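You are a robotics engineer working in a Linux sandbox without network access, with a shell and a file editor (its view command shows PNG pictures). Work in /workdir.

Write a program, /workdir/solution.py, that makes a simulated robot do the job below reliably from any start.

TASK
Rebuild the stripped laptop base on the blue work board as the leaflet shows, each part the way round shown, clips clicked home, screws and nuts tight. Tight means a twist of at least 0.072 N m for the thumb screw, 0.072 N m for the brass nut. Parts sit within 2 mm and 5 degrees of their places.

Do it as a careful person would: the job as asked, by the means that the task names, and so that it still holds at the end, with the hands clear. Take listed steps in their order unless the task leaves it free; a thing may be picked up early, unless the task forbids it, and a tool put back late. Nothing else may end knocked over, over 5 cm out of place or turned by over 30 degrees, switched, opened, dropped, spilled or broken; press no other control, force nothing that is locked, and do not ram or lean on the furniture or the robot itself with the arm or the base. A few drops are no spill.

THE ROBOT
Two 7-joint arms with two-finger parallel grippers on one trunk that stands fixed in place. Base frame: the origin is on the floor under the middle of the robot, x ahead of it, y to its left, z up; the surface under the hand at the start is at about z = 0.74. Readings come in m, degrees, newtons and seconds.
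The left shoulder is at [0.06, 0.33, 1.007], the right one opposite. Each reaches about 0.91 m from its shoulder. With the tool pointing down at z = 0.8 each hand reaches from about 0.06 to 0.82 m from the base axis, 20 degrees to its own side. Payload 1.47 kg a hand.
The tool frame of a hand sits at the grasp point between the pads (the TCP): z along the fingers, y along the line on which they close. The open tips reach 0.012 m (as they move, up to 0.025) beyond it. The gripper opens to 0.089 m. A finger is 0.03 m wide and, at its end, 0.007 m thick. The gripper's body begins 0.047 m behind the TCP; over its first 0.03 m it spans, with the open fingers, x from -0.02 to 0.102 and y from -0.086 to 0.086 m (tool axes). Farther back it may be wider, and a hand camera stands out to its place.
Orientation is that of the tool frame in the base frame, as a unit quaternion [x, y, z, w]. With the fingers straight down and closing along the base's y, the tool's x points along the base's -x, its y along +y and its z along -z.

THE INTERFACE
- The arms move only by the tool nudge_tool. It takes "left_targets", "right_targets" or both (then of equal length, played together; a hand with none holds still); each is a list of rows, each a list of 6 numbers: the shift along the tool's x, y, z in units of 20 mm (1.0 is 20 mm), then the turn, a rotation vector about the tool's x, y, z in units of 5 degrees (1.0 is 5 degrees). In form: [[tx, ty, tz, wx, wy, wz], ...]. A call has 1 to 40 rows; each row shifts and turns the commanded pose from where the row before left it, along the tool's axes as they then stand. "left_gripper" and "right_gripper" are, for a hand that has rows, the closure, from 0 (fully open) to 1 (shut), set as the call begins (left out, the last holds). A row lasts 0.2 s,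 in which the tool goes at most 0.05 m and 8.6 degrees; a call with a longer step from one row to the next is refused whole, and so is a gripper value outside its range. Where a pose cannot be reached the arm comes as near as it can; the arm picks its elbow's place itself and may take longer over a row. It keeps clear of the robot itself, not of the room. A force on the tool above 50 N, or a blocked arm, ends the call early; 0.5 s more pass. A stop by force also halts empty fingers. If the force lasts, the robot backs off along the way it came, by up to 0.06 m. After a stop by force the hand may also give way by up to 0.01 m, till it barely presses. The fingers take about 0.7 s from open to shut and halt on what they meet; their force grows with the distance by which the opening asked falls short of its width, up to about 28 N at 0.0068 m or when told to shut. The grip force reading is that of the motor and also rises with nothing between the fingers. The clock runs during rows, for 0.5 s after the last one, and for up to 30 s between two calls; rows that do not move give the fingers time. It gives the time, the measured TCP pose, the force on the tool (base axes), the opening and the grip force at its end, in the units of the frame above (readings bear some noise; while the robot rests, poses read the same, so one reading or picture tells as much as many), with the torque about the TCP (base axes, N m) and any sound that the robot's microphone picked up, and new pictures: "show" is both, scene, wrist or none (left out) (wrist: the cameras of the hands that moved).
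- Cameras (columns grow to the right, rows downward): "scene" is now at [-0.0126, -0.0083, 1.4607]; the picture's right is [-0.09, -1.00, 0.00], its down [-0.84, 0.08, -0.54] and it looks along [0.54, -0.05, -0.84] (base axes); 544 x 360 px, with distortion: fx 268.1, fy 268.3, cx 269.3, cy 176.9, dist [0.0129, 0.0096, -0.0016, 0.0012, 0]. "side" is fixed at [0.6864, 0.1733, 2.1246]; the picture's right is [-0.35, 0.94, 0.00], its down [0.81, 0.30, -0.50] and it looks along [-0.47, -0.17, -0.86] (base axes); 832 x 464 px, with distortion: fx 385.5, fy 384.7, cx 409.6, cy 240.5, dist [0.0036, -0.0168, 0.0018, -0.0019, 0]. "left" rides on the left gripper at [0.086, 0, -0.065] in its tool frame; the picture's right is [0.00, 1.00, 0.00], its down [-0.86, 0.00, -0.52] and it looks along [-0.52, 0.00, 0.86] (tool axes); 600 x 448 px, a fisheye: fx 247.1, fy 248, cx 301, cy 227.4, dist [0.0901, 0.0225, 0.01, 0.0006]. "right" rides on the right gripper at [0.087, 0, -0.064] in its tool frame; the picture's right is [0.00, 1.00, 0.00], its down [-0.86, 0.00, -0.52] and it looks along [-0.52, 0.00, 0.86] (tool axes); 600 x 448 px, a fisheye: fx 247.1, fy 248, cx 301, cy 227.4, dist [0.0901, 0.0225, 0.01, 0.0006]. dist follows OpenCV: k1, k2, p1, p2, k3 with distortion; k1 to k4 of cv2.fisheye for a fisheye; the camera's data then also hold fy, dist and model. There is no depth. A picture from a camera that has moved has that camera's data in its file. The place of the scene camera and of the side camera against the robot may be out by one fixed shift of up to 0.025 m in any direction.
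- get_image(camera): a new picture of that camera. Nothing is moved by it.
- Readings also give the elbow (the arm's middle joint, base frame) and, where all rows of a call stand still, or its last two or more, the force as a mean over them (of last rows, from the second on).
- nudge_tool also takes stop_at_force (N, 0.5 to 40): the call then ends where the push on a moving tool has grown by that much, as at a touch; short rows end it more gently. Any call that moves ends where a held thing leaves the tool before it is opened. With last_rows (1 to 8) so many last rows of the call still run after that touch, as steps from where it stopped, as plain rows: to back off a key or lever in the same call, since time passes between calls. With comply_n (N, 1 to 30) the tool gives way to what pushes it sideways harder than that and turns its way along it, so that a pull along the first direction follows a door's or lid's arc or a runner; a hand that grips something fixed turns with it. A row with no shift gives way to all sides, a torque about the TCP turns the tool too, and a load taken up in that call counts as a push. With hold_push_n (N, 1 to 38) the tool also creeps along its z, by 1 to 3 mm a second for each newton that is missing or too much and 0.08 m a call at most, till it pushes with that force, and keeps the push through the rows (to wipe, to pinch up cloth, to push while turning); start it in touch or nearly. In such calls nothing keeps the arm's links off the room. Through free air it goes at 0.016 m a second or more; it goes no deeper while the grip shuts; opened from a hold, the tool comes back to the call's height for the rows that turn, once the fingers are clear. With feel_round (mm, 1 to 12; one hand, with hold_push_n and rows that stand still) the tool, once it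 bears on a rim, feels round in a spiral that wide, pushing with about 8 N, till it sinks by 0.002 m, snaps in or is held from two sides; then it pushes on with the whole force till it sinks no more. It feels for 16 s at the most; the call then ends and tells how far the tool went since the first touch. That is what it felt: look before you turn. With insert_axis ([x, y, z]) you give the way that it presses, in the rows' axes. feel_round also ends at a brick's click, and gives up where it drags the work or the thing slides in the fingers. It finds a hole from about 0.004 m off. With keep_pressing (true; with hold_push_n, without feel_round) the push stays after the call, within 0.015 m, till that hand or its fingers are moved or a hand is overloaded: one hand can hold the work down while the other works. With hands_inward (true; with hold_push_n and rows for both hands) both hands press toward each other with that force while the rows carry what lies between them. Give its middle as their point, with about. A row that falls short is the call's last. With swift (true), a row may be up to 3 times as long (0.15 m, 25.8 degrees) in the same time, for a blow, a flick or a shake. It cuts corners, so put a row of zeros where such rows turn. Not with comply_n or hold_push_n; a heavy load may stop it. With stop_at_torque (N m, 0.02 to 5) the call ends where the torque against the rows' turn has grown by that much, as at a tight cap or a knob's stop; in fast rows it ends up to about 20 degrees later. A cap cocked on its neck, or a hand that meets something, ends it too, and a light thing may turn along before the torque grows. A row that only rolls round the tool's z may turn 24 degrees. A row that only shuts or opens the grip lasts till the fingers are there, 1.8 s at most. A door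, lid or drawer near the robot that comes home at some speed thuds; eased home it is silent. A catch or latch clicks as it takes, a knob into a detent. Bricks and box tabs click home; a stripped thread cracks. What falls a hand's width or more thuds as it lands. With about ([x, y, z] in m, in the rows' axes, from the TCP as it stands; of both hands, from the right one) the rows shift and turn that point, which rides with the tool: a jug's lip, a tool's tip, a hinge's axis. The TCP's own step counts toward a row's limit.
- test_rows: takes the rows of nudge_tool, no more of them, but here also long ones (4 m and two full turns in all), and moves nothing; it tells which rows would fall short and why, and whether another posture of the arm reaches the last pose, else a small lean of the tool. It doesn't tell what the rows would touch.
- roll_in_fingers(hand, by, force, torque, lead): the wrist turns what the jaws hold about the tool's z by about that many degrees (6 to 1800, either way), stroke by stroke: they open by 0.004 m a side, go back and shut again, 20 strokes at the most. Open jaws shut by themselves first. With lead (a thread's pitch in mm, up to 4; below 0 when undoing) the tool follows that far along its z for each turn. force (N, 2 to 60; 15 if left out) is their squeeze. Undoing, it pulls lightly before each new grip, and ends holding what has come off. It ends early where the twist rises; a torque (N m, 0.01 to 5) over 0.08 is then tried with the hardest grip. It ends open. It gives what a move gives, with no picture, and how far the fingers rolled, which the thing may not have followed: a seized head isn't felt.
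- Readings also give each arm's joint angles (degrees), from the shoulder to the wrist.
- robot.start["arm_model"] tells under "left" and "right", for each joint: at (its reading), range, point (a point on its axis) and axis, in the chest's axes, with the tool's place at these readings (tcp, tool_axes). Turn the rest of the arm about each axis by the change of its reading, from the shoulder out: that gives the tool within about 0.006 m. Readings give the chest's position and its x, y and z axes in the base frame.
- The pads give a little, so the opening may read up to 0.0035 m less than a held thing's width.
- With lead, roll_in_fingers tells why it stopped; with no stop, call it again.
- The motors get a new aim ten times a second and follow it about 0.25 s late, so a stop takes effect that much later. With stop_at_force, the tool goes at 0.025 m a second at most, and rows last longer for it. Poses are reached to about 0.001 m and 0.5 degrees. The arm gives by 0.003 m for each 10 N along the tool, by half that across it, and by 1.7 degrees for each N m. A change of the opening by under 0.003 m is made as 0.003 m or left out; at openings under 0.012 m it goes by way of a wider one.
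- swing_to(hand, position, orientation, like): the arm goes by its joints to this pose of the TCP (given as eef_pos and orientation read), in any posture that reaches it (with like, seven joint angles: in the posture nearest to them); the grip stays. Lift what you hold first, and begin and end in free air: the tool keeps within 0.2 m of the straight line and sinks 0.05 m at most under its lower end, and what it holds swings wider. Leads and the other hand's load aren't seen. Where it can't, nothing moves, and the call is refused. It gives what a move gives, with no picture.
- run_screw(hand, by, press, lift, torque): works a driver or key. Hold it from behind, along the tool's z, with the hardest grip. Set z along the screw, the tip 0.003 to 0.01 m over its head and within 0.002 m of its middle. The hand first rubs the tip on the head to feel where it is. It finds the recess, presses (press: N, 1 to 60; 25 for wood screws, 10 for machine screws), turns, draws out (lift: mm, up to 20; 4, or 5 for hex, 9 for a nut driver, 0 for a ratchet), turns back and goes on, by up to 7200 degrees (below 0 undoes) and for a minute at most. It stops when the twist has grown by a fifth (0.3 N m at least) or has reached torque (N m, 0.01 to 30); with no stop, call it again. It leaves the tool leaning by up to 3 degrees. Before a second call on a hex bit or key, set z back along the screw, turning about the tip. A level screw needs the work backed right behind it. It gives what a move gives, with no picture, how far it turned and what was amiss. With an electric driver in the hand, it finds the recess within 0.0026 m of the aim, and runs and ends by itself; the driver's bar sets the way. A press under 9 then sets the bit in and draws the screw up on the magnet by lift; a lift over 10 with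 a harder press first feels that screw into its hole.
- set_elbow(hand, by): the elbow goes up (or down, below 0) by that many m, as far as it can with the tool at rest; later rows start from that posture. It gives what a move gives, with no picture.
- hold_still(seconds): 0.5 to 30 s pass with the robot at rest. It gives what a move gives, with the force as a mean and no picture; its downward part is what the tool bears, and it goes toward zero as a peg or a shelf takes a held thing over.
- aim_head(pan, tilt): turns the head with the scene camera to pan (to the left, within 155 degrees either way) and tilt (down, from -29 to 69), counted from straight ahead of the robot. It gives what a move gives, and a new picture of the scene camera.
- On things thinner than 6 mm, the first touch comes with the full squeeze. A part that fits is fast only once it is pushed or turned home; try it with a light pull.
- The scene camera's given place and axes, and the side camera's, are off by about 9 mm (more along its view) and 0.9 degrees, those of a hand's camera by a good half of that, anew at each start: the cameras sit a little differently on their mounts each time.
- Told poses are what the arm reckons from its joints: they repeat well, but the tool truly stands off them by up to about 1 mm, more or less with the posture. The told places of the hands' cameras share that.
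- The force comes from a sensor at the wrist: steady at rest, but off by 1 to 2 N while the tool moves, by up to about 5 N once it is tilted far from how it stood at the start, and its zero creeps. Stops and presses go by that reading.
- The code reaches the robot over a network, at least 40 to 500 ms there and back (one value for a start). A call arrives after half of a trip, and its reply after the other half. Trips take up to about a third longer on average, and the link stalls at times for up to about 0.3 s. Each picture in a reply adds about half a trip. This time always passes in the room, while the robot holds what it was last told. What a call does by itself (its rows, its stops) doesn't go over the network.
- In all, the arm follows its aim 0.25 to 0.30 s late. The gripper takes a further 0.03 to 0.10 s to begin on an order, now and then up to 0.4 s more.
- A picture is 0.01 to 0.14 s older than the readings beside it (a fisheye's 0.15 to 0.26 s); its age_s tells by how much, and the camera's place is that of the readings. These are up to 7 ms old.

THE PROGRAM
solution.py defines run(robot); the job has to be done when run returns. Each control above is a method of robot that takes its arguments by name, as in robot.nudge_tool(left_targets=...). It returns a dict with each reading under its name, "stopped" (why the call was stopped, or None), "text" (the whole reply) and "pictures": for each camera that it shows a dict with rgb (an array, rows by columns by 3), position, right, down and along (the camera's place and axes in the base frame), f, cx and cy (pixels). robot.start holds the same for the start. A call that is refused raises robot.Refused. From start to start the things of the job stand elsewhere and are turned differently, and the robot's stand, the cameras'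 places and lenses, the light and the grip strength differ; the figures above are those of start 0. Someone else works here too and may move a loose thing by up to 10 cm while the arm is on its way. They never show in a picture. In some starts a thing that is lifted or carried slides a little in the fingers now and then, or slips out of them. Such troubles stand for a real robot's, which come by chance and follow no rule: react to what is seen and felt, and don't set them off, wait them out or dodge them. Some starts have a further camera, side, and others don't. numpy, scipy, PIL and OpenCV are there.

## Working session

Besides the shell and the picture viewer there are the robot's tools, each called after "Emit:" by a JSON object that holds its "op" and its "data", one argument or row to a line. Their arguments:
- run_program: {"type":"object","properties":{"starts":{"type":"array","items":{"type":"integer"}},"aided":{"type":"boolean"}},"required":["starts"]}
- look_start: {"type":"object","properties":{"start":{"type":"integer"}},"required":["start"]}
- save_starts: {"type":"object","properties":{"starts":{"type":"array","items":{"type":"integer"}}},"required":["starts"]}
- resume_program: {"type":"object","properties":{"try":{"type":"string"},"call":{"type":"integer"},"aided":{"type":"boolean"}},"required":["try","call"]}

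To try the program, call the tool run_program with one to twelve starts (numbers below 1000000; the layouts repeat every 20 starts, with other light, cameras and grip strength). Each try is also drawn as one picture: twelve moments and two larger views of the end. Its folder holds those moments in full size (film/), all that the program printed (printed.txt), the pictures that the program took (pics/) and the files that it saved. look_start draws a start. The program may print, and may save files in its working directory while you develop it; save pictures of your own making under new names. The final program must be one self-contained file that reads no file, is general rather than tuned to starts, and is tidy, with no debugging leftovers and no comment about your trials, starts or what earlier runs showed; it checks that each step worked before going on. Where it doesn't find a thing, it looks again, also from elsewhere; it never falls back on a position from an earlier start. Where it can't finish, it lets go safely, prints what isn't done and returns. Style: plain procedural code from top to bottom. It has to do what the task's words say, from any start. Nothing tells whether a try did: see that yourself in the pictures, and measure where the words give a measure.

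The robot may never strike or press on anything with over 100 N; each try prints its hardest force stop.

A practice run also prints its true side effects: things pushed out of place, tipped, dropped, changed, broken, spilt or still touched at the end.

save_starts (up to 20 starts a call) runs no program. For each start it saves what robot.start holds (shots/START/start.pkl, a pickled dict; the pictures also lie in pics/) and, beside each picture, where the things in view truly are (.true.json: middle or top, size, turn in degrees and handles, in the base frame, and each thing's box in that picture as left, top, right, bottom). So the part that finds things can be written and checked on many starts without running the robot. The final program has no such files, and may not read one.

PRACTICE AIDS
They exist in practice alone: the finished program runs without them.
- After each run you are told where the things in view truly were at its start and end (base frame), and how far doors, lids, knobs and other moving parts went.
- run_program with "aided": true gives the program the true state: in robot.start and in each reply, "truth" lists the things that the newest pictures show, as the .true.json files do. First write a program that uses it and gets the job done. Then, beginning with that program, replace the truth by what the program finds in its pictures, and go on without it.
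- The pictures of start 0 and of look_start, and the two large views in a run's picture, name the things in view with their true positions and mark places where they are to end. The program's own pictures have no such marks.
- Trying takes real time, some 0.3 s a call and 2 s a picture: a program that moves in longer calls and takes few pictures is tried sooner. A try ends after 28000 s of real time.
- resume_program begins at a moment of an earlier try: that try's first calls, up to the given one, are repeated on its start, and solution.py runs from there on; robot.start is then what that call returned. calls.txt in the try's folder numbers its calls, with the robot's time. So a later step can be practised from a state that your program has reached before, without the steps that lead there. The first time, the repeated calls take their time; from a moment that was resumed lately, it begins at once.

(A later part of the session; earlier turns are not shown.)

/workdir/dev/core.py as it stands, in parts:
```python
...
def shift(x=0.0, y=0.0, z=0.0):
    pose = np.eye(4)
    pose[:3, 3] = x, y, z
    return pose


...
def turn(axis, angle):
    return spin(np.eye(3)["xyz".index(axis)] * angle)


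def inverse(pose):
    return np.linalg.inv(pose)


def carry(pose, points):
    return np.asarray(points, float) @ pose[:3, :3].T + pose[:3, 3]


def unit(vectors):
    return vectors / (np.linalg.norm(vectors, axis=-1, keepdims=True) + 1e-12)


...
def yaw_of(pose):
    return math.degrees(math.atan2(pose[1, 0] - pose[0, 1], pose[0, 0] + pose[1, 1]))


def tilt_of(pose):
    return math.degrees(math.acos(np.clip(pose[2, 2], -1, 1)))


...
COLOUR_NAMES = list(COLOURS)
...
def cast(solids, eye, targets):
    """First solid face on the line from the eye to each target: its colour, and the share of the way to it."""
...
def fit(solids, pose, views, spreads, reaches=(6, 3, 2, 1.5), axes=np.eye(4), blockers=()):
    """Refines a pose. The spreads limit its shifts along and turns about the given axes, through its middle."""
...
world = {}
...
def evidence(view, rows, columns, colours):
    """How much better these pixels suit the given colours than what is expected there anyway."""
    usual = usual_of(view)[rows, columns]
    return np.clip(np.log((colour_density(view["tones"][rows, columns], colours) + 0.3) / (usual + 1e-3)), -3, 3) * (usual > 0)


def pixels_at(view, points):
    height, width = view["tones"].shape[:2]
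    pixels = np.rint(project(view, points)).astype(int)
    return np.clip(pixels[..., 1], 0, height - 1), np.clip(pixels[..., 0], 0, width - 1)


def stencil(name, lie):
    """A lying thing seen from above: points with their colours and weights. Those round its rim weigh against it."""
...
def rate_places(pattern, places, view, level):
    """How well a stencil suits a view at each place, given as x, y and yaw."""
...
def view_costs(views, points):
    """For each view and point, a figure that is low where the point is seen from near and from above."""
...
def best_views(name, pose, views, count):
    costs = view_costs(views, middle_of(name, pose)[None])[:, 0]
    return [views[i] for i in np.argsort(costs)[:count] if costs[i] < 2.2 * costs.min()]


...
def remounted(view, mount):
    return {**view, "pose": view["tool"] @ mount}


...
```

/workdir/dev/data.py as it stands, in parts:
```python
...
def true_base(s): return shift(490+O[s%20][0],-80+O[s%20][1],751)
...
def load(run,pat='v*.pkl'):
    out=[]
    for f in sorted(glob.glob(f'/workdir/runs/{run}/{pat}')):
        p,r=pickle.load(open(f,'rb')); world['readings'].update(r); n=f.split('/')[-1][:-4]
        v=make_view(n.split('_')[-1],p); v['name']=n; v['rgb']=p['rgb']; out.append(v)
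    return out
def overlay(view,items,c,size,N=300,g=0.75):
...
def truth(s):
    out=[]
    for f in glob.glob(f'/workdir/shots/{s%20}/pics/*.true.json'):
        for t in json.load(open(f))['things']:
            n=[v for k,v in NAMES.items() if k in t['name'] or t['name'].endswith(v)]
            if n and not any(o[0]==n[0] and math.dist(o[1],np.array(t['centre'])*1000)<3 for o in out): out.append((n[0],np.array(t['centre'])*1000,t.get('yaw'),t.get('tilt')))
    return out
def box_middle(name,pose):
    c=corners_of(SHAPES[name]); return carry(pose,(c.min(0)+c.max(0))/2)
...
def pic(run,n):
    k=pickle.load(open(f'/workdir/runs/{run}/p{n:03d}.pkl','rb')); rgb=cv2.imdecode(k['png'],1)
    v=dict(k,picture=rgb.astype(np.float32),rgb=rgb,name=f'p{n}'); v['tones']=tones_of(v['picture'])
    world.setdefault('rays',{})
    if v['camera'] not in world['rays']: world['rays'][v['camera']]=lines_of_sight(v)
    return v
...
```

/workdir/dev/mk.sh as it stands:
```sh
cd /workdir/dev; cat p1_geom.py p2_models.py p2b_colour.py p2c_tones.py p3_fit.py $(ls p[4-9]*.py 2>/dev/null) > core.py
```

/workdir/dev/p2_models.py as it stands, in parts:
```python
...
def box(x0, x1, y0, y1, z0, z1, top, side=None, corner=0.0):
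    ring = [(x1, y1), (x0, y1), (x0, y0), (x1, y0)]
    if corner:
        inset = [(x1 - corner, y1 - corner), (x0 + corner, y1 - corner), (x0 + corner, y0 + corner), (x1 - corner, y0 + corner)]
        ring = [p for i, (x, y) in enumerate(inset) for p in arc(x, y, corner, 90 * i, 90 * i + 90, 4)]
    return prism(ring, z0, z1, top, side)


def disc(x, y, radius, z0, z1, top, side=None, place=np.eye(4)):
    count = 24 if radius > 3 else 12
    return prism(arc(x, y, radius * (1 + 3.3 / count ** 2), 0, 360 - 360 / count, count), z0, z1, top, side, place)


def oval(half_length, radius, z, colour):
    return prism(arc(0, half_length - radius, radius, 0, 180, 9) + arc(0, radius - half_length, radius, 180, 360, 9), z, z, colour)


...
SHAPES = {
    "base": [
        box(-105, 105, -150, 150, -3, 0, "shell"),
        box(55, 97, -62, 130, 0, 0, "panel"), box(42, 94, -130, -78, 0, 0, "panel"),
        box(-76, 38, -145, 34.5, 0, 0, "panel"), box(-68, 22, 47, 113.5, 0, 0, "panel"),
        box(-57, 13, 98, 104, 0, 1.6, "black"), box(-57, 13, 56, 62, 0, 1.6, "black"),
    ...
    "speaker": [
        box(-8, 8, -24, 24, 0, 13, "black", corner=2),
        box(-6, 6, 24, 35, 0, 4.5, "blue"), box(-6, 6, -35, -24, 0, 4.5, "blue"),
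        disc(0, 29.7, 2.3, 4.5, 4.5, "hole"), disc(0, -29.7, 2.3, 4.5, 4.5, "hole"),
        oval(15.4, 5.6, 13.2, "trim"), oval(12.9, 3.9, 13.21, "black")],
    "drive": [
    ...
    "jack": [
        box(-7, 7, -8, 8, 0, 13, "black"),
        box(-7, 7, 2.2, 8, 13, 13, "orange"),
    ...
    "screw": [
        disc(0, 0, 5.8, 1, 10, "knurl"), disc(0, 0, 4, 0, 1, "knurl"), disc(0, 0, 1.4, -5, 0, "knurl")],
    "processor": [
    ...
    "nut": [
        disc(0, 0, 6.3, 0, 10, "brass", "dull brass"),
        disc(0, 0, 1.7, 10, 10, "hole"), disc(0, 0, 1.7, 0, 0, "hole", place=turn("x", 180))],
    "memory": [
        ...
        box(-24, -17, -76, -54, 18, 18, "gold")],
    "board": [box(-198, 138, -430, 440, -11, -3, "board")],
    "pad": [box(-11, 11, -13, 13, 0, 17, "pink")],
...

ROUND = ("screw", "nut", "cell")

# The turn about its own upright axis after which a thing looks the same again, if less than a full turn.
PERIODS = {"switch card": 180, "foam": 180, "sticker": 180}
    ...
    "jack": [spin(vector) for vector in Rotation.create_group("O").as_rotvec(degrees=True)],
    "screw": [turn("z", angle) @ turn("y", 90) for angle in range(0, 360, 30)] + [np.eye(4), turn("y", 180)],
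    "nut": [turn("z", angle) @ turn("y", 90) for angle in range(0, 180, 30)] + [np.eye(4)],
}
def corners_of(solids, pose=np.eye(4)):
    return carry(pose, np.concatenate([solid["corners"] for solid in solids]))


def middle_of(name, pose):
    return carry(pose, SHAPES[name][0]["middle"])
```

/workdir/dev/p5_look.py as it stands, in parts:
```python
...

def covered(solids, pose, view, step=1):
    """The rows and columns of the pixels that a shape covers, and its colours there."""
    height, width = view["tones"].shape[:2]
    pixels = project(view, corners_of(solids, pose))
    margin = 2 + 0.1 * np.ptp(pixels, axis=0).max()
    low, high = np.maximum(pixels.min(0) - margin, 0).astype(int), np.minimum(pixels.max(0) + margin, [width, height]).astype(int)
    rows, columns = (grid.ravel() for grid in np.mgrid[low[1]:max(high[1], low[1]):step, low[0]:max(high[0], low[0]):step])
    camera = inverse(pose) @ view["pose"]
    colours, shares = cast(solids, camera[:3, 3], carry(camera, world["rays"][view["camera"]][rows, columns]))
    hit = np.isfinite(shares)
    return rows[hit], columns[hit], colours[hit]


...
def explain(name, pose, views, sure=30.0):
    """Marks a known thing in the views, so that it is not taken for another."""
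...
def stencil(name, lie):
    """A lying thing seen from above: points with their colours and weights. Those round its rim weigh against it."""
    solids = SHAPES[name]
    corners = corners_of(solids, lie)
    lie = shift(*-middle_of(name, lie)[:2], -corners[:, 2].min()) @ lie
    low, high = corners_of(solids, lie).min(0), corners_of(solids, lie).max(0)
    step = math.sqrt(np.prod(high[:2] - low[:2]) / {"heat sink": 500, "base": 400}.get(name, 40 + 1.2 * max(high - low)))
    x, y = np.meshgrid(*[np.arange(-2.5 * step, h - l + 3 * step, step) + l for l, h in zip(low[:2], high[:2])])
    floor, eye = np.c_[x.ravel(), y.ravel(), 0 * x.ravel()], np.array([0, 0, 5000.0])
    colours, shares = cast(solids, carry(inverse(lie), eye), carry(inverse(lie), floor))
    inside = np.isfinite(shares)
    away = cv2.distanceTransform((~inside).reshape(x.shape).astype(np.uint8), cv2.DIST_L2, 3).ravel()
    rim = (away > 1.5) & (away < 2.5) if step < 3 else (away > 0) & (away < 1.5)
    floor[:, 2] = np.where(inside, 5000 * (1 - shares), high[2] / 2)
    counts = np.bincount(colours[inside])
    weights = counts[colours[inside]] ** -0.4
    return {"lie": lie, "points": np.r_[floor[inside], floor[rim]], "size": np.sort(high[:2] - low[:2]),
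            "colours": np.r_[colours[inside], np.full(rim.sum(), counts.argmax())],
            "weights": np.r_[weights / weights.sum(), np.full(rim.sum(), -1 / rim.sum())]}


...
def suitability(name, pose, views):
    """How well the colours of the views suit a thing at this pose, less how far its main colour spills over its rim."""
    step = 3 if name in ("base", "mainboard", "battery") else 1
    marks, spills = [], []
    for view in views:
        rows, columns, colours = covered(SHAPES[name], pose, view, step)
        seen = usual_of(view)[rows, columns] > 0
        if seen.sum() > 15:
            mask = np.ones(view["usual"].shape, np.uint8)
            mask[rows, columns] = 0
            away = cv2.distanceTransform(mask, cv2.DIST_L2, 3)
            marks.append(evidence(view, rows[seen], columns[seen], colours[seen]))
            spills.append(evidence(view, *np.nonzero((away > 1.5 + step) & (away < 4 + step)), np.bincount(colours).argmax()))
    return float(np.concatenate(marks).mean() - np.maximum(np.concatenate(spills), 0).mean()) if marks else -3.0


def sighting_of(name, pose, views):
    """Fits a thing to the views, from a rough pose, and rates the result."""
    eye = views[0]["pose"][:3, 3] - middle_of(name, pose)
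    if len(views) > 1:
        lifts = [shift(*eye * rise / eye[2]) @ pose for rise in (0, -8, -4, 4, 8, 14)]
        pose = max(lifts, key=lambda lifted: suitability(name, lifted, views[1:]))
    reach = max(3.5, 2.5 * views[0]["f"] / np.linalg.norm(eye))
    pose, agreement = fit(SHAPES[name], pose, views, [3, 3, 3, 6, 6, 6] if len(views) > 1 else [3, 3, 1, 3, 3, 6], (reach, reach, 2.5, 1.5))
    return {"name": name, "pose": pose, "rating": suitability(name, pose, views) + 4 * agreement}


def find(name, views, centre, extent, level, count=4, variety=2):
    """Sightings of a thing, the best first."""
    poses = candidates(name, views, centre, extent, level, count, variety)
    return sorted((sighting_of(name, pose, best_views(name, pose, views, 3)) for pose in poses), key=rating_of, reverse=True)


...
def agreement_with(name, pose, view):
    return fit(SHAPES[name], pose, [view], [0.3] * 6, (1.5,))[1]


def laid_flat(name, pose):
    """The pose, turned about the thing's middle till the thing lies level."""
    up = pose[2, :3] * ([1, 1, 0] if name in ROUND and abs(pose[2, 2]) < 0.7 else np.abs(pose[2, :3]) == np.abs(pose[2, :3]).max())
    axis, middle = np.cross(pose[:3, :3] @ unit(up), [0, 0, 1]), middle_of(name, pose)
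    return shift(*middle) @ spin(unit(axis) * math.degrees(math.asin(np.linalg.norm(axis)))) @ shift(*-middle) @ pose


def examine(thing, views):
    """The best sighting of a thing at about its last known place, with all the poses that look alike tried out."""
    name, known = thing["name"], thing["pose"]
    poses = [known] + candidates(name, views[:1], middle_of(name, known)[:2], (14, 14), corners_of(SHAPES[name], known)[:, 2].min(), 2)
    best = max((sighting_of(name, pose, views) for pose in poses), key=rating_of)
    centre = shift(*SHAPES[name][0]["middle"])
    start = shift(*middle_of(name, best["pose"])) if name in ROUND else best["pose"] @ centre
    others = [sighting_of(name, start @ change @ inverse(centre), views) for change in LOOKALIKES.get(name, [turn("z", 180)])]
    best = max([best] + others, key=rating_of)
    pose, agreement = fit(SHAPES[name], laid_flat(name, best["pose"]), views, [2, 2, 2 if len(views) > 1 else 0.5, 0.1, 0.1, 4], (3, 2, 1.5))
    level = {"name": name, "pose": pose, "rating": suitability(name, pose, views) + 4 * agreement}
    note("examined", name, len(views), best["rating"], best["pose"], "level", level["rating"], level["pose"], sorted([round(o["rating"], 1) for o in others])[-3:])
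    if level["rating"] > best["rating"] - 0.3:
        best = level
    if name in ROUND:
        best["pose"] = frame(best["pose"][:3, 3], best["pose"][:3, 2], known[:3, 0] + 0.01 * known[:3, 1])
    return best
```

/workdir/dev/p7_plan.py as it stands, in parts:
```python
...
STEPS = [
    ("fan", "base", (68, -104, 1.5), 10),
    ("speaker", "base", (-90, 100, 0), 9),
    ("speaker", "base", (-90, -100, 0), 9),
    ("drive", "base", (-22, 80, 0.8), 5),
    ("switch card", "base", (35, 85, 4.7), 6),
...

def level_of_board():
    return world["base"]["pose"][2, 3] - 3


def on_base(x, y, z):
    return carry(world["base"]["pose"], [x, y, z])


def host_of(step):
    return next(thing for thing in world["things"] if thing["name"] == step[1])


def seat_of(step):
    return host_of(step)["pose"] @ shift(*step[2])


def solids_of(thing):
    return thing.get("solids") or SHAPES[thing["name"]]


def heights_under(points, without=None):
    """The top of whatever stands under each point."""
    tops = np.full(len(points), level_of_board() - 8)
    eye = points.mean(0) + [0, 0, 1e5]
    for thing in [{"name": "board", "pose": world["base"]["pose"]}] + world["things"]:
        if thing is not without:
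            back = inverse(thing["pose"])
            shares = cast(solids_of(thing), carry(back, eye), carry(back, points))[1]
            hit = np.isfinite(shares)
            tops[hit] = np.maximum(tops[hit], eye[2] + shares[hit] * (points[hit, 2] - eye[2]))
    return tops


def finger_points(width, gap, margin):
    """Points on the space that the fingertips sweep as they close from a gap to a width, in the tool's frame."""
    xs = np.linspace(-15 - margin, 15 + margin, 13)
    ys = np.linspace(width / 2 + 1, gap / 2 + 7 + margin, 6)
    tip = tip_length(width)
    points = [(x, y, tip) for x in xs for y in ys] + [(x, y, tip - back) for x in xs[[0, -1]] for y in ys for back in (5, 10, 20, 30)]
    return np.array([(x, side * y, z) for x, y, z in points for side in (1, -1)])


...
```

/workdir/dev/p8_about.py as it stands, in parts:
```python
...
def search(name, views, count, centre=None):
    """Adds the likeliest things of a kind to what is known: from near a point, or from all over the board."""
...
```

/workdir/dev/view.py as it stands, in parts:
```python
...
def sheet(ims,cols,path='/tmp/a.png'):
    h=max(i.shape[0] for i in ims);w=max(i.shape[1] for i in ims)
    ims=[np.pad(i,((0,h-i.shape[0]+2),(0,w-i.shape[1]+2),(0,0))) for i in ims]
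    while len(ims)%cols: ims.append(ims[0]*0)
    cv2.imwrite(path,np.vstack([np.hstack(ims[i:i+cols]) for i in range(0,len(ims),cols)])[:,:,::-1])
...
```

```bash
cd /workdir/dev; mkdir -p old; cp p*.py old/; python - <<'E'
import re
def sub(f,a,b,n=1):
    s=open(f).read(); assert a in s,(f,a); open(f,'w').write(s.replace(a,b,n))
f='p2_models.py'
sub(f,'''        disc(0, 0, 5.8, 1, 10, "knurl"), disc(0, 0, 4, 0, 1, "knurl"), disc(0, 0, 1.4, -5, 0, "knurl")],''',
'''        disc(0, 0, 6.15, -9.6, -1.8, "any", "knurl", turn("x", 180)), disc(0, 0, 3.5, 0, 1.8, "knurl"), disc(0, 0, 1.45, -5.2, 0, "knurl")],''')
sub(f,'''        disc(0, 0, 6.3, 0, 10, "brass", "dull brass"),
        disc(0, 0, 1.7, 10, 10, "hole"), disc(0, 0, 1.7, 0, 0, "hole", place=turn("x", 180))],''',
'''        disc(0, 0, 6.25, 2, 10, "brass", "dull brass"), disc(0, 0, 6.1, -2, -2, "brass", place=turn("x", 180)),
        disc(0, 0, 3.5, -2, 0, "brass", "dull brass", turn("x", 180)),
        disc(0, 0, 1.6, 10, 10, "hole"), disc(0, 0, 1.6, 0, 0, "hole", place=turn("x", 180))],''')
sub(f,'box(-198, 138, -430, 440, -11, -3, "board")','box(-200, 140, -440, 440, -11, -3, "board", "hole")')
sub(f,'''[turn("z", angle) @ turn("y", 90) for angle in range(0, 360, 30)] + [np.eye(4), turn("y", 180)],''','''[turn("z", angle) @ turn("y", 90) for angle in range(0, 360, 30)],''')
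sub(f,'''[turn("z", angle) @ turn("y", 90) for angle in range(0, 180, 30)] + [np.eye(4)],''','''[turn("z", angle) @ turn("y", 90) for angle in range(0, 360, 30)] + [np.eye(4), turn("y", 180)],''')
sub(f,'''ROUND = ("screw", "nut", "cell")
''','''ROUND = ("screw", "nut", "cell")
SMALL = ("screw", "nut", "jack", "speaker")
''')
sub(f,'''    return carry(pose, SHAPES[name][0]["middle"])
''','''    return carry(pose, SHAPES[name][0]["middle"])


def solids_of(thing):
    return thing.get("solids") or SHAPES[thing["name"]]
''')
f='p5_look.py'
sub(f,'''def covered(solids, pose, view, step=1):''','''def level_of_board():
    return world["board"]["pose"][2, 3] - 3


def heights_under(points, things):
    """The top of the table, the board or whichever of these things stands under each point."""
    tops = np.full(len(points), level_of_board() - 8)
    eye = points.mean(0) + [0, 0, 1e5]
    for thing in [world["board"], *things]:
        back = inverse(thing["pose"])
        shares = cast(solids_of(thing), carry(back, eye), carry(back, points))[1]
        hit = np.isfinite(shares)
        tops[hit] = np.maximum(tops[hit], eye[2] + shares[hit] * (points[hit, 2] - eye[2]))
    return tops


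def built():
    return [thing for thing in world["things"] if thing.get("fitted")]


def unrest(name, pose):
    """How far a thing at this pose would float over the ground, or be sunk into it."""
    corners = corners_of(SHAPES[name], pose)
    outward = unit((corners - middle_of(name, pose)) * [1, 1, 0])
    inner, outer = ((corners[:, 2] - heights_under(corners + margin * outward, built())).min() for margin in (-2, 2))
    return max(-inner, outer, 0)


def board_before(name, pose):
    """The board as a blocker, if a thing reaches down behind its edge."""
    low = name in SMALL and corners_of(SHAPES[name], pose)[:, 2].min() < level_of_board() - 4
    return [(SHAPES["board"], shift(0, 0, -0.5) @ world["board"]["pose"])] if low else []


def covered(solids, pose, view, step=1, blockers=()):''')
sub(f,'''    hit = np.isfinite(shares)
    return rows[hit], columns[hit], colours[hit]
''','''    hit = np.isfinite(shares)
    for others, place in blockers:
        camera = inverse(place) @ view["pose"]
        hit &= shares < cast(others, camera[:3, 3], carry(camera, world["rays"][view["camera"]][rows, columns]))[1]
    return rows[hit], columns[hit], colours[hit]
''')
sub(f,'''covered(SHAPES[name], pose, view, step)
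        seen''','''covered(SHAPES[name], pose, view, step, board_before(name, pose))
        seen''')
s=open(f).read()
a=s.index('def sighting_of'); b=s.index('def find(')
s=s[:a]+'''def rated(name, pose, views, spreads, reaches):
    """Fits a thing to the views and rates the result."""
    pose, agreement = fit(SHAPES[name], pose, views, spreads, reaches, blockers=board_before(name, pose))
    penalty = 0.2 * np.clip(unrest(name, pose) - 1, 0, 6) if name in SMALL else 0
    return {"name": name, "pose": pose, "rating": suitability(name, pose, views) + 4 * agreement - penalty}


def sighting_of(name, pose, views):
    """Finds how high a thing lies on the first view's line of sight, and fits it from there."""
    eye = views[0]["pose"][:3, 3] - middle_of(name, pose)
    reach = max(3.5, 2.5 * views[0]["f"] / np.linalg.norm(eye))
    spreads = [3, 3, 3, 6, 6, 6] if len(views) > 1 else [3, 3, 1, 3, 3, 6]
    if name in SMALL:
        drop = level_of_board() - corners_of(SHAPES[name], pose)[:, 2].min()
        lifts = [shift(*eye * rise / eye[2]) @ pose for rise in (drop, drop - 8, 0)]
        pose = max(lifts, key=lambda lifted: suitability(name, lifted, views) - 0.2 * min(unrest(name, lifted), 7))
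        spreads[2] /= 3
    elif len(views) > 1:
        lifts = [shift(*eye * rise / eye[2]) @ pose for rise in (0, -8, -4, 4, 8, 14)]
        pose = max(lifts, key=lambda lifted: suitability(name, lifted, views[1:]))
    return rated(name, pose, views, spreads, (reach, reach, 2.5, 1.5))


'''+s[b:]
s=s.replace('''    pose, agreement = fit(SHAPES[name], laid_flat(name, best["pose"]), views, [2, 2, 2 if len(views) > 1 else 0.5, 0.1, 0.1, 4], (3, 2, 1.5))
    level = {"name": name, "pose": pose, "rating": suitability(name, pose, views) + 4 * agreement}
''','''    level = rated(name, laid_flat(name, best["pose"]), views, [2, 2, 2 if len(views) > 1 else 0.5, 0.1, 0.1, 4], (3, 2, 1.5))
''')
s=s.replace('''    return fit(SHAPES[name], pose, [view], [0.3] * 6, (1.5,))[1]''','''    return fit(SHAPES[name], pose, [view], [0.3] * 6, (1.5,), blockers=board_before(name, pose))[1]''')
open(f,'w').write(s)
f='p7_plan.py'
s=open(f).read()
a=s.index('def level_of_board'); b=s.index('def host_of')
s=s[:a]+'''def on_board(x, y, z):
    return carry(world["board"]["pose"], [x, y, z])


'''+s[b:]
a=s.index('def solids_of'); b=s.index('def finger_points')
s=s[:a]+s[b:]
open(f,'w').write(s)
for f in ('p7_plan.py','p8_about.py','p9_handle.py'):
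    s=open(f).read().replace('on_base(','on_board('); open(f,'w').write(s)
E
sh mk.sh; cat > ts.py <<'E'
"""stock search offline: python ts.py run..."""
from data import *
LOG=[]
core.note=lambda *a: LOG.append(a)
def stock_views(run):
    st=pickle.load(open(f'/workdir/runs/{run}/state_stock.pkl','rb')); world.clear(); world.update(mounts=st['mounts'],rays={},base=st['base'],things=[st['base']])
    st['base']['fitted']=True
    vs=[pic(run,n) for n in (1,2,6,7,*range(11,23))]
    vs=[remounted(v,world['mounts'][v['camera']]) for v in vs]
    pose,ag=fit(SHAPES['board'],st['base']['pose'],vs,[2,2,0.01,0.01,0.01,0.5],(5,3,2,1.5))
    world['board']={'name':'board','pose':pose}
    explain('base',world['base']['pose'],vs,3000)
    return vs,ag
ORDER=("mainboard", "battery", "drive", "fan", "heat sink", "foam", "memory", "port card", "switch card","processor", "radio card", "cell", "speaker", "sticker", "nut", "jack", "screw", "pad")
if __name__=='__main__':
  for run in sys.argv[1:]:
    s=int(run.split('start')[1]); t0=time.time(); vs,ag=stock_views(run)
    for name in ORDER: search(name,vs,max(1,sum(st[0]==name for st in STEPS)))
    T=truth(s); out=[]
    for t in world['things']:
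        if t['name'] in SMALL:
            d=min([(np.linalg.norm(box_middle(t['name'],t['pose'])-c),tl) for n,c,y,tl in T if n==t['name']],default=(99,0))
            out.append(f"{t['name'][:2]} {t['rating']:.1f} e{d[0]:.0f} t{tilt_of(t['pose']):.0f}/{d[1]}")
    miss=[n for n,c,y,tl in T if not any(t['name']==n and np.linalg.norm(box_middle(n,t['pose'])-c)<12 for t in world['things'])]
    print(run,f"{time.time()-t0:.0f}s board",(world['board']['pose']-true_base(s))[:3,3].round(1),round(yaw_of(world['board']['pose']),2),round(ag,2),'|',', '.join(out),'MISS',miss)
E
(python ts.py 009_start{0,1,3,6,10,13} > /tmp/o1 2>&1 &  python ts.py 009_start{16,19} 011_start{2,4,9} > /tmp/o2 2>&1; wait; cat /tmp/o1 /tmp/o2)
```

```text
009_start0 25s board [-0.1 -0.6 -0.2] 0.05 0.6 | sp 4.5 e0 t0/0, sp 4.5 e0 t1/0, nu 6.0 e1 t4/0, nu 5.6 e1 t3/0, ja 4.2 e0 t2/0, sc 3.6 e1 t90/90, sc 3.3 e1 t97/90 MISS []
009_start1 27s board [ 0.5 -0.1 -0.8] 0.07 0.58 | sp 5.6 e0 t0/0, sp 5.0 e1 t0/0, nu 6.2 e1 t2/0, nu 5.9 e1 t2/0, ja 3.6 e1 t2/0, sc 4.7 e1 t95/90, sc 3.4 e416 t81/90 MISS ['screw']
009_start3 27s board [-0.5 -1.9  0.7] -0.08 0.33 | sp 4.6 e1 t1/0, sp 4.4 e1 t1/0, nu 4.4 e0 t5/0, nu 3.9 e1 t1/0, ja 4.2 e1 t0/0, sc 4.6 e3 t89/90, sc 4.0 e2 t91/90 MISS []
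009_start6 26s board [-0.2 -1.6  0.8] -0.02 0.44 | sp 5.8 e1 t1/0, sp 5.3 e2 t0/0, nu 6.0 e0 t1/0, nu 5.3 e0 t0/0, ja 5.0 e1 t0/0, sc 4.9 e2 t88/90, sc 3.8 e7 t89/90 MISS []
009_start10 26s board [ 0.  -0.7 -0.1] 0.06 0.51 | sp 5.6 e1 t0/0, sp 4.3 e1 t1/0, nu 6.1 e1 t1/0, nu 6.0 e1 t2/0, ja 3.4 e1 t4/0, sc 4.2 e3 t95/90, sc 3.8 e7 t86/90 MISS []
009_start13 22s board [-0.7 -0.6 -0.2] 0.11 0.48 | sp 4.2 e1 t0/0, sp 3.4 e1 t0/0, nu 5.6 e2 t0/0, nu 5.4 e1 t1/0, ja 4.0 e1 t1/0, sc 5.2 e3 t90/90, sc 4.4 e1 t87/90 MISS []
009_start16 24s board [ 0.4 -0.  -0.3] 0.05 0.62 | sp 4.6 e1 t0/0, sp 3.1 e1 t1/0, nu 6.1 e1 t2/0, nu 6.1 e1 t2/0, ja 4.3 e1 t2/0, sc 4.0 e2 t91/90, sc 3.2 e6 t89/90 MISS []
009_start19 26s board [ 0.3 -0.3  0.5] -0.09 0.46 | sp 5.5 e2 t0/0, sp 3.4 e2 t102/0, nu 5.9 e1 t1/0, nu 5.6 e1 t1/0, sc 5.1 e2 t85/90, sc 3.5 e1 t86/90 MISS ['jack']
011_start2 25s board [ 0.1 -0.9  0.3] -0.03 0.55 | sp 4.6 e1 t1/0, sp 2.7 e9 t85/90, nu 5.9 e1 t1/0, nu 5.8 e1 t2/0, ja 4.7 e1 t1/0, sc 4.4 e2 t89/90, sc 4.2 e2 t90/90 MISS []
011_start4 26s board [-0.3 -0.1 -0.4] 0.09 0.65 | sp 4.9 e2 t1/0, nu 6.0 e1 t1/0, nu 5.6 e1 t1/0, ja 5.0 e1 t91/90, sc 5.3 e1 t91/90, sc 5.2 e1 t87/90 MISS ['speaker']
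011_start9 25s board [-0.2  0.3  0.4] -0.02 0.52 | sp 4.1 e1 t28/27, sp 4.0 e1 t1/0, nu 6.0 e1 t2/0, nu 4.8 e1 t91/90, ja 4.6 e1 t90/90, sc 4.9 e2 t90/90, sc 4.4 e3 t88/90 MISS []
```

```bash
cd /workdir/dev; python - <<'E'
from ts import *
ims=[]
for run,name in (('009_start1','screw'),('009_start19','jack'),('009_start19','speaker'),('011_start4','speaker')):
    s=int(run.split('start')[1]); vs,ag=stock_views(run)
    for n,c,y,tl in truth(s):
        if n==name:
            bv=best_views(name,shift(*c),vs,2)
            ss=find(name,vs,c[:2],(25,25),level_of_board(),3)
            print(run,name,c-true_base(s)[:3,3],[v['name'] for v in bv],[(round(x['rating'],1),round(tilt_of(x['pose'])),round(np.linalg.norm(box_middle(name,x['pose'])-c))) for x in ss[:4]])
            if not ss or ss[0]['rating']<3.6 or name=='jack':
                for v in bv: ims.append(overlay(v,[(SHAPES[name],ss[0]['pose'])] if ss else [],c,110,240))
V.sheet(ims,5)
E
```

```text
009_start1 screw [-195.  281.    3.] ['p11', 'p13'] [(np.float64(3.4), 89, 2), (np.float64(2.4), 95, 5)]
009_start1 screw [ 34. 403.   3.] ['p17', 'p19'] [(np.float64(4.7), 94, 1), (np.float64(3.1), 98, 7)]
009_start19 jack [-186.  363.    3.] ['p21', 'p11'] [(np.float64(3.8), 2, 2), (np.float64(2.0), 99, 2), (np.float64(1.8), 98, 9), (np.float64(1.4), 86, 2)]
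009_start19 speaker [-105.  268.    3.] ['p13', 'p11'] [(np.float64(5.3), 1, 2), (np.float64(5.3), 0, 2), (np.float64(5.3), 0, 2), (np.float64(5.3), 0, 2)]
009_start19 speaker [-151.  398.    3.] ['p21', 'p19'] [(np.float64(5.5), 0, 2), (np.float64(5.5), 0, 2), (np.float64(5.5), 0, 2), (np.float64(5.5), 1, 2)]
011_start4 speaker [-186.  257.    3.] ['p11', 'p13'] [(np.float64(4.9), 1, 2), (np.float64(4.9), 1, 2), (np.float64(4.8), 1, 2), (np.float64(4.8), 1, 2)]
011_start4 speaker [-174.  344.    3.] ['p21', 'p11'] [(np.float64(4.5), 1, 1), (np.float64(2.4), 89, 1), (np.float64(0.8), 89, 27), (np.float64(0.6), 30, 31)]
```

View /tmp/a.png

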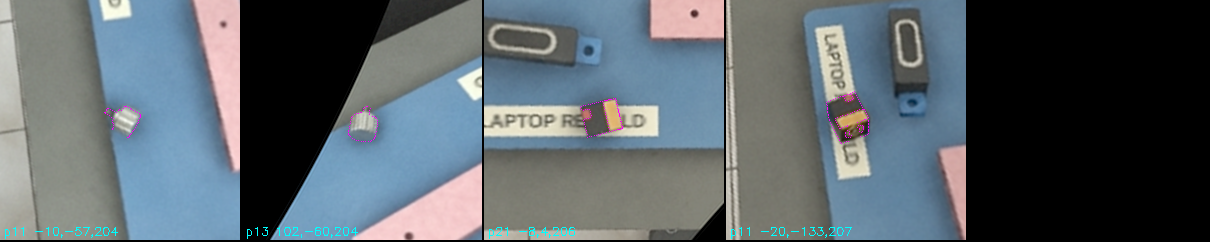

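```bash
cd /workdir/dev; python - <<'E'
from ts import *
for run,name in (('009_start1','screw'),('009_start19','speaker'),('011_start4','speaker')):
    s=int(run.split('start')[1]); vs,ag=stock_views(run); B=true_base(s)[:3,3]
    for n in ORDER[:ORDER.index(name)]: search(n,vs,max(1,sum(st[0]==n for st in STEPS)))
    print(run,[(t['name'][:5],(t['pose'][:3,3]-B).round().tolist(),round(float(t['rating']),1)) for t in world['things'] if t['pose'][1,3]-B[1]>180])
    ss=find(name,vs,on_board(-45,0,0)[:2],(185,470),level_of_board(),8)
    print([((x['pose'][:2,3]-B[:2]).round().tolist(),round(float(x['rating']),1),round(tilt_of(x['pose']))) for x in ss])
E
```

```text
009_start1 [('batte', [113.0, 321.0, -4.0], 3.6), ('drive', [21.0, 215.0, -5.0], 5.4), ('foam', [-138.0, 295.0, -4.0], 5.7), ('port ', [-65.0, 205.0, 5.0], 5.2), ('switc', [-72.0, 345.0, 4.0], 5.4), ('cell', [-148.0, 200.0, 5.0], 6.4), ('speak', [-54.0, 286.0, -4.0], 5.6), ('speak', [-171.0, 410.0, -4.0], 5.0), ('stick', [-187.0, 381.0, -5.0], 2.9)]
[([32.0, 405.0], 4.7, 95), ([42.0, 404.0], 3.8, 96), ([-153.0, -133.0], 3.4, 81), ([-196.0, 284.0], 3.3, 93), ([-159.0, -134.0], 2.9, 93), ([-158.0, -148.0], 2.9, 88), ([-188.0, 283.0], 2.8, 91), ([-154.0, -142.0], 2.7, 87)]
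009_start19 [('batte', [103.0, 291.0, -3.0], 3.8), ('drive', [22.0, 216.0, -4.0], 5.6), ('foam', [-137.0, 296.0, -4.0], 5.9), ('port ', [-63.0, 206.0, 4.0], 5.0), ('switc', [-71.0, 346.0, 5.0], 5.5), ('cell', [-147.0, 200.0, 5.0], 6.3)]
[([-150.0, 399.0], 5.5, 0), ([-150.0, 399.0], 5.5, 0), ([-150.0, 399.0], 5.5, 0), ([-150.0, 399.0], 5.5, 1), ([-156.0, 399.0], 3.8, 89), ([-143.0, 398.0], 3.8, 96), ([-110.0, 268.0], 3.4, 102), ([-99.0, 270.0], 2.9, 91), ([126.0, 60.0], -0.2, 18), ([127.0, 20.0], -0.2, 19), ([125.0, -40.0], -0.3, 91), ([128.0, 14.0], -0.4, 9), ([123.0, 18.0], -0.4, 20), ([127.0, 73.0], -0.5, 3), ([125.0, 66.0], -0.5, 91), ([126.0, -62.0], -0.5, 2), ([130.0, 17.0], -0.6, 3), ([118.0, -60.0], -0.7, 26), ([117.0, -41.0], -1.0, 23), ([108.0, 58.0], -1.0, 88), ([108.0, -48.0], -1.1, 91), ([117.0, 72.0], -1.2, 2), ([116.0, 68.0], -1.2, 21), ([116.0, -38.0], -1.4, 2)]
011_start4 [('batte', [101.0, 289.0, -4.0], 3.7), ('drive', [19.0, 214.0, -5.0], 5.2), ('foam', [-139.0, 296.0, -4.0], 5.9), ('port ', [-66.0, 205.0, 6.0], 5.1), ('switc', [-73.0, 345.0, 5.0], 5.5), ('cell', [-149.0, 199.0, 7.0], 6.1)]
[([-187.0, 256.0], 4.9, 1), ([-187.0, 256.0], 4.8, 1), ([-187.0, 256.0], 4.8, 1), ([-187.0, 256.0], 4.8, 1), ([-184.0, 253.0], 2.7, 90), ([-190.0, 260.0], 2.6, 101), ([125.0, 6.0], -0.0, 90), ([123.0, -1.0], -0.1, 19), ([127.0, -4.0], -0.2, 4), ([125.0, 5.0], -0.2, 26), ([124.0, 7.0], -0.3, 5), ([124.0, -52.0], -0.4, 4), ([123.0, -61.0], -0.4, 1), ([119.0, -40.0], -0.4, 27), ([108.0, -49.0], -0.5, 92), ([106.0, 0.0], -0.5, 89), ([117.0, 49.0], -0.7, 1), ([114.0, 53.0], -0.8, 94), ([105.0, 57.0], -0.8, 93), ([108.0, 55.0], -0.9, 23), ([114.0, -38.0], -1.2, 26), ([119.0, -39.0], -1.9, 90), ([107.0, 56.0], -1.9, 22), ([107.0, 56.0], -2.0, 5)]
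```

```bash
cd /workdir/dev; python - <<'E'
from ts import *
for run,name,c in (('009_start19','speaker',(-105,268)),('011_start4','speaker',(-174,344))):
    s=int(run.split('start')[1]); vs,ag=stock_views(run); B=true_base(s)[:3,3]
    for n in ORDER[:ORDER.index(name)]: search(n,vs,max(1,sum(st[0]==n for st in STEPS)))
    pat=stencil(name,np.eye(4)); p=B[:2]+c
    for cc in (p,B[:2]+(125,6),B[:2]+(126,60)):
        pl=np.array([(cc[0]+u,cc[1]+v,y) for u in range(-3,4) for v in range(-3,4) for y in range(0,180,3)],float)
        k=view_costs(vs,np.array([[*cc,753.]]))[:,0].argmin(); r=rate_places(pat,pl,vs[k],level_of_board())
        spots=np.array([*pl[r.argmax()][:2],753])+np.array([(u, v, 0) for u in (-1, 0, 1) for v in (-1, 0, 1)]) * 3.2 * 1.2
        marks=np.max([evidence(vs[k], *pixels_at(vs[k], spots), q) for q in set(pat["colours"])], 0)
        print(run,vs[k]['name'],r.max().round(2),np.sort(r)[-200].round(2),marks.round(1))
E
```

```text
009_start19 p13 1.08 -0.25 [ 3.  -0.4  1.2  1.2  1.3  0.7  3.   3.   3. ]
009_start19 p7 0.77 0.47 [3. 3. 3. 3. 3. 3. 3. 3. 3.]
009_start19 p7 0.82 0.44 [3. 3. 3. 3. 3. 3. 3. 3. 3.]
011_start4 p21 0.26 -0.8 [-1.   1.5  3.   1.4 -0.2 -0.2  0.5 -0.2  0.6]
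011_start4 p7 0.62 0.31 [1.8 3.  3.  3.  3.  3.  3.  3.  3. ]
011_start4 p15 -2.41 -2.72 [-3.  -3.  -3.  -3.  -2.8 -3.  -3.  -2.  -2.8]
```

```bash
cd /workdir/dev; python - <<'E'
from ts import *
for run in ('009_start0','009_start3','009_start13','009_start19','011_start4','011_start2','011_start9'):
    s=int(run.split('start')[1]); vs,ag=stock_views(run); out=[]
    for n,c,y,tl in truth(s):
        if n in('speaker','jack'):
            ss=find(n,vs,c[:2],(12,12),level_of_board(),2); p=ss[0]['pose']; v=best_views(n,p,vs,1)[0]
            r,cc,col=covered(SHAPES[n],p,v); m=np.zeros(v['tones'].shape[:2],np.uint8); k=col==COLOUR_NAMES.index('black'); m[r[k],cc[k]]=1
            m=cv2.erode(m,np.ones((3,3)))>0; t=v['tones'][m]
            if len(t): out.append(f"{n[:2]}{tl} {np.percentile(t[:,0],[10,50,90]).round(2)} {np.median(t[:,1:],0).round(2)}")
    print(run,' | '.join(out))
E
```

```text
009_start0 sp0 [-0.5  -0.41 -0.35] [ 0.18 -0.01] | sp0 [-0.79 -0.58 -0.48] [ 0.18 -0.01] | ja0 [-0.97 -0.6  -0.56] [ 0.17 -0.01]
009_start3 sp0 [-0.58 -0.45 -0.37] [ 0.17 -0.  ] | sp0 [-0.62 -0.5  -0.4 ] [ 0.19 -0.01] | ja0 [-0.87 -0.59 -0.55] [ 0.15 -0.02]
009_start13 sp0 [-0.86 -0.59 -0.5 ] [0.17 0.01] | sp0 [-0.6  -0.4  -0.34] [0.17 0.  ] | ja0 [-1.   -0.64 -0.58] [ 0.15 -0.  ]
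009_start19 sp0 [-0.55 -0.44 -0.4 ] [0.17 0.  ] | sp0 [-0.68 -0.54 -0.45] [0.17 0.01] | ja0 [-0.66 -0.6  -0.57] [ 0.13 -0.  ]
011_start4 sp0 [-0.61 -0.47 -0.4 ] [ 0.19 -0.  ] | sp0 [-0.56 -0.44 -0.33] [ 0.18 -0.01] | ja90 [-0.92 -0.72 -0.64] [ 0.15 -0.02]
011_start2 sp90 [-1.15 -0.76 -0.54] [0.14 0.  ] | sp0 [-0.65 -0.54 -0.46] [0.16 0.01] | ja0 [-0.84 -0.7  -0.63] [ 0.13 -0.01]
011_start9 sp27 [-0.84 -0.71 -0.61] [ 0.2  -0.01] | sp0 [-0.57 -0.46 -0.37] [0.17 0.  ] | ja90 [-0.71 -0.65 -0.62] [ 0.14 -0.01]
```

```bash
cd /workdir/dev; python - <<'E'
def sub(f,a,b,n=1):
    s=open(f).read(); assert a in s,(f,a); open(f,'w').write(s.replace(a,b,n))
sub('p2b_colour.py','''    "bed":''','''    "charcoal": (-0.62, 0.16, 0.00, 0.28, 0.05, 0.025),
    "bed":''')
f='p2_models.py'
sub(f,'box(-8, 8, -24, 24, 0, 13, "black", corner=2)','box(-8, 8, -24, 24, 0, 13, "charcoal", corner=2)')
sub(f,'oval(12.9, 3.9, 13.21, "black")','oval(12.9, 3.9, 13.21, "charcoal")')
sub(f,'box(-7, 7, -8, 8, 0, 13, "black")','box(-7, 7, -8, 8, 0, 13, "charcoal")')
sub('p5_look.py','-1 / rim.sum()','-1.4 / rim.sum()')
E
sh mk.sh; (python ts.py 009_start{0,1,3,6,10,13} > /tmp/o1 2>&1 &  python ts.py 009_start{16,19} 011_start{2,4,9} > /tmp/o2 2>&1; wait; cat /tmp/o1 /tmp/o2 | sed 's/board.*|//')
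```

```text
009_start0 26s  sp 4.2 e0 t0/0, sp 4.2 e0 t0/0, nu 6.0 e1 t4/0, nu 5.6 e1 t3/0, ja 3.0 e0 t1/0, sc 3.8 e1 t90/90, sc 3.3 e1 t91/90 MISS []
009_start1 28s  sp 4.9 e0 t1/0, sp 4.7 e1 t0/0, nu 6.2 e1 t2/0, nu 5.9 e1 t2/0, ja 2.5 e1 t2/0, sc 4.7 e1 t95/90, sc 3.4 e416 t81/90 MISS ['screw']
009_start3 28s  sp 3.8 e1 t0/0, sp 3.7 e1 t1/0, nu 4.4 e0 t5/0, nu 3.9 e1 t1/0, ja 3.0 e1 t1/0, sc 4.6 e3 t89/90, sc 4.0 e2 t91/90 MISS []
009_start6 26s  sp 5.2 e1 t0/0, sp 4.6 e2 t0/0, nu 6.0 e0 t1/0, nu 5.3 e0 t0/0, ja 3.9 e1 t0/0, sc 4.9 e2 t88/90, sc 4.0 e6 t88/90 MISS []
009_start10 25s  sp 4.8 e1 t0/0, sp 3.8 e1 t2/0, nu 6.1 e1 t1/0, nu 6.0 e1 t2/0, ja 2.4 e1 t5/0, sc 4.2 e3 t95/90, sc 3.8 e7 t86/90 MISS []
009_start13 22s  sp 3.8 e1 t0/0, sp 3.3 e2 t0/0, nu 5.6 e2 t0/0, nu 5.4 e1 t1/0, ja 2.7 e1 t2/0, sc 5.2 e3 t90/90, sc 4.4 e1 t87/90 MISS []
009_start16 27s  sp 4.2 e1 t0/0, sp 3.3 e1 t2/0, nu 6.1 e1 t2/0, nu 6.1 e1 t2/0, ja 3.0 e1 t2/0, sc 4.0 e2 t91/90, sc 3.4 e8 t96/90 MISS []
009_start19 25s  sp 4.9 e2 t1/0, sp 4.8 e2 t0/0, nu 6.0 e1 t1/0, nu 5.6 e1 t1/0, ja 1.6 e474 t90/0, sc 5.1 e2 t85/90, sc 3.5 e1 t86/90 MISS ['jack']
011_start2 25s  sp 4.6 e1 t0/0, sp 2.5 e9 t85/90, nu 5.9 e1 t1/0, nu 5.8 e1 t2/0, ja 3.3 e1 t2/0, sc 4.4 e2 t89/90, sc 4.2 e2 t90/90 MISS []
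011_start4 25s  sp 4.3 e2 t1/0, sp 4.2 e1 t1/0, nu 6.0 e1 t1/0, nu 5.6 e1 t1/0, ja 4.9 e1 t91/90, sc 5.2 e1 t87/90, sc 4.1 e5 t89/90 MISS []
011_start9 26s  sp 3.8 e1 t26/27, sp 3.8 e1 t1/0, nu 5.9 e1 t2/0, nu 4.8 e1 t91/90, ja 4.6 e1 t89/90, sc 4.9 e2 t90/90, sc 4.4 e3 t88/90 MISS []
```

```bash
cd /workdir/dev; sed -i 's/box(-7, 7, -8, 8, 0, 13, "charcoal")/box(-7, 7, -8, 8, 0, 13, "black")/; s/0, 13, "charcoal", corner=2/0, 13, "charcoal", "black", corner=2/' p2_models.py; sed -i 's/"speaker", "sticker", "nut", "jack", "screw", "pad"/"speaker", "nut", "jack", "sticker", "screw", "pad"/' ts.py; sh mk.sh; (python ts.py 009_start{0,1,3,10,13} > /tmp/o1 2>&1 &  python ts.py 009_start{16,19} 011_start{2,4,9} > /tmp/o2 2>&1; wait; cat /tmp/o1 /tmp/o2 | sed 's/board.*|//'); python - <<'E'
from ts import *
ims=[]
for run,c in (('009_start1',(-153,-133,3)),('009_start0',(-166,-409,3))):
    s=int(run.split('start')[1]); vs,ag=stock_views(run); c=true_base(s)[:3,3]+c
    for v in best_views('screw',shift(*c),vs,3): ims.append(overlay(v,[],c,110,200))
V.sheet(ims,6)
E
```

```text
009_start0 24s  sp 4.5 e0 t0/0, sp 4.5 e0 t0/0, nu 6.0 e1 t4/0, nu 5.6 e1 t3/0, ja 4.3 e0 t2/0, sc 3.8 e1 t90/90, sc 3.3 e1 t91/90 MISS []
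009_start1 26s  sp 5.5 e0 t0/0, sp 5.0 e1 t1/0, nu 6.2 e1 t2/0, nu 5.9 e1 t2/0, ja 3.6 e1 t2/0, sc 4.7 e1 t95/90, sc 3.4 e416 t81/90 MISS ['screw']
009_start3 26s  sp 4.2 e1 t1/0, sp 4.0 e1 t1/0, nu 4.4 e0 t5/0, nu 3.9 e1 t1/0, ja 4.2 e1 t0/0, sc 4.6 e3 t89/90, sc 4.0 e2 t91/90 MISS []
009_start10 25s  sp 5.2 e1 t0/0, sp 4.3 e1 t1/0, nu 6.1 e1 t1/0, nu 6.0 e1 t2/0, ja 3.4 e1 t4/0, sc 4.2 e3 t95/90, sc 3.8 e7 t86/90 MISS []
009_start13 23s  sp 4.2 e1 t1/0, sp 3.8 e2 t0/0, nu 5.6 e2 t0/0, nu 5.4 e1 t1/0, ja 4.0 e1 t1/0, sc 5.2 e3 t90/90, sc 4.4 e1 t87/90 MISS []
009_start16 25s  sp 4.6 e1 t1/0, sp 3.5 e1 t1/0, nu 6.1 e1 t2/0, nu 6.1 e1 t2/0, ja 4.3 e1 t2/0, sc 4.0 e2 t91/90, sc 3.4 e8 t96/90 MISS []
009_start19 26s  sp 5.2 e2 t0/0, sp 5.2 e2 t1/0, nu 6.0 e1 t1/0, nu 5.6 e1 t1/0, ja 3.8 e1 t2/0, sc 5.1 e2 t85/90, sc 3.5 e1 t86/90 MISS []
011_start2 25s  sp 4.6 e1 t0/0, sp 2.5 e9 t83/90, nu 5.9 e1 t1/0, nu 5.8 e1 t2/0, ja 4.7 e1 t1/0, sc 4.4 e2 t89/90, sc 4.2 e2 t90/90 MISS []
011_start4 24s  sp 4.8 e2 t1/0, sp 4.5 e1 t0/0, nu 6.0 e1 t1/0, nu 5.6 e1 t1/0, ja 5.0 e1 t91/90, sc 5.2 e1 t87/90, sc 4.1 e5 t89/90 MISS []
011_start9 23s  sp 4.2 e1 t26/27, sp 4.1 e1 t1/0, nu 5.9 e1 t2/0, nu 4.8 e1 t91/90, ja 4.6 e1 t90/90, sc 4.9 e2 t90/90, sc 4.4 e3 t88/90 MISS []
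```

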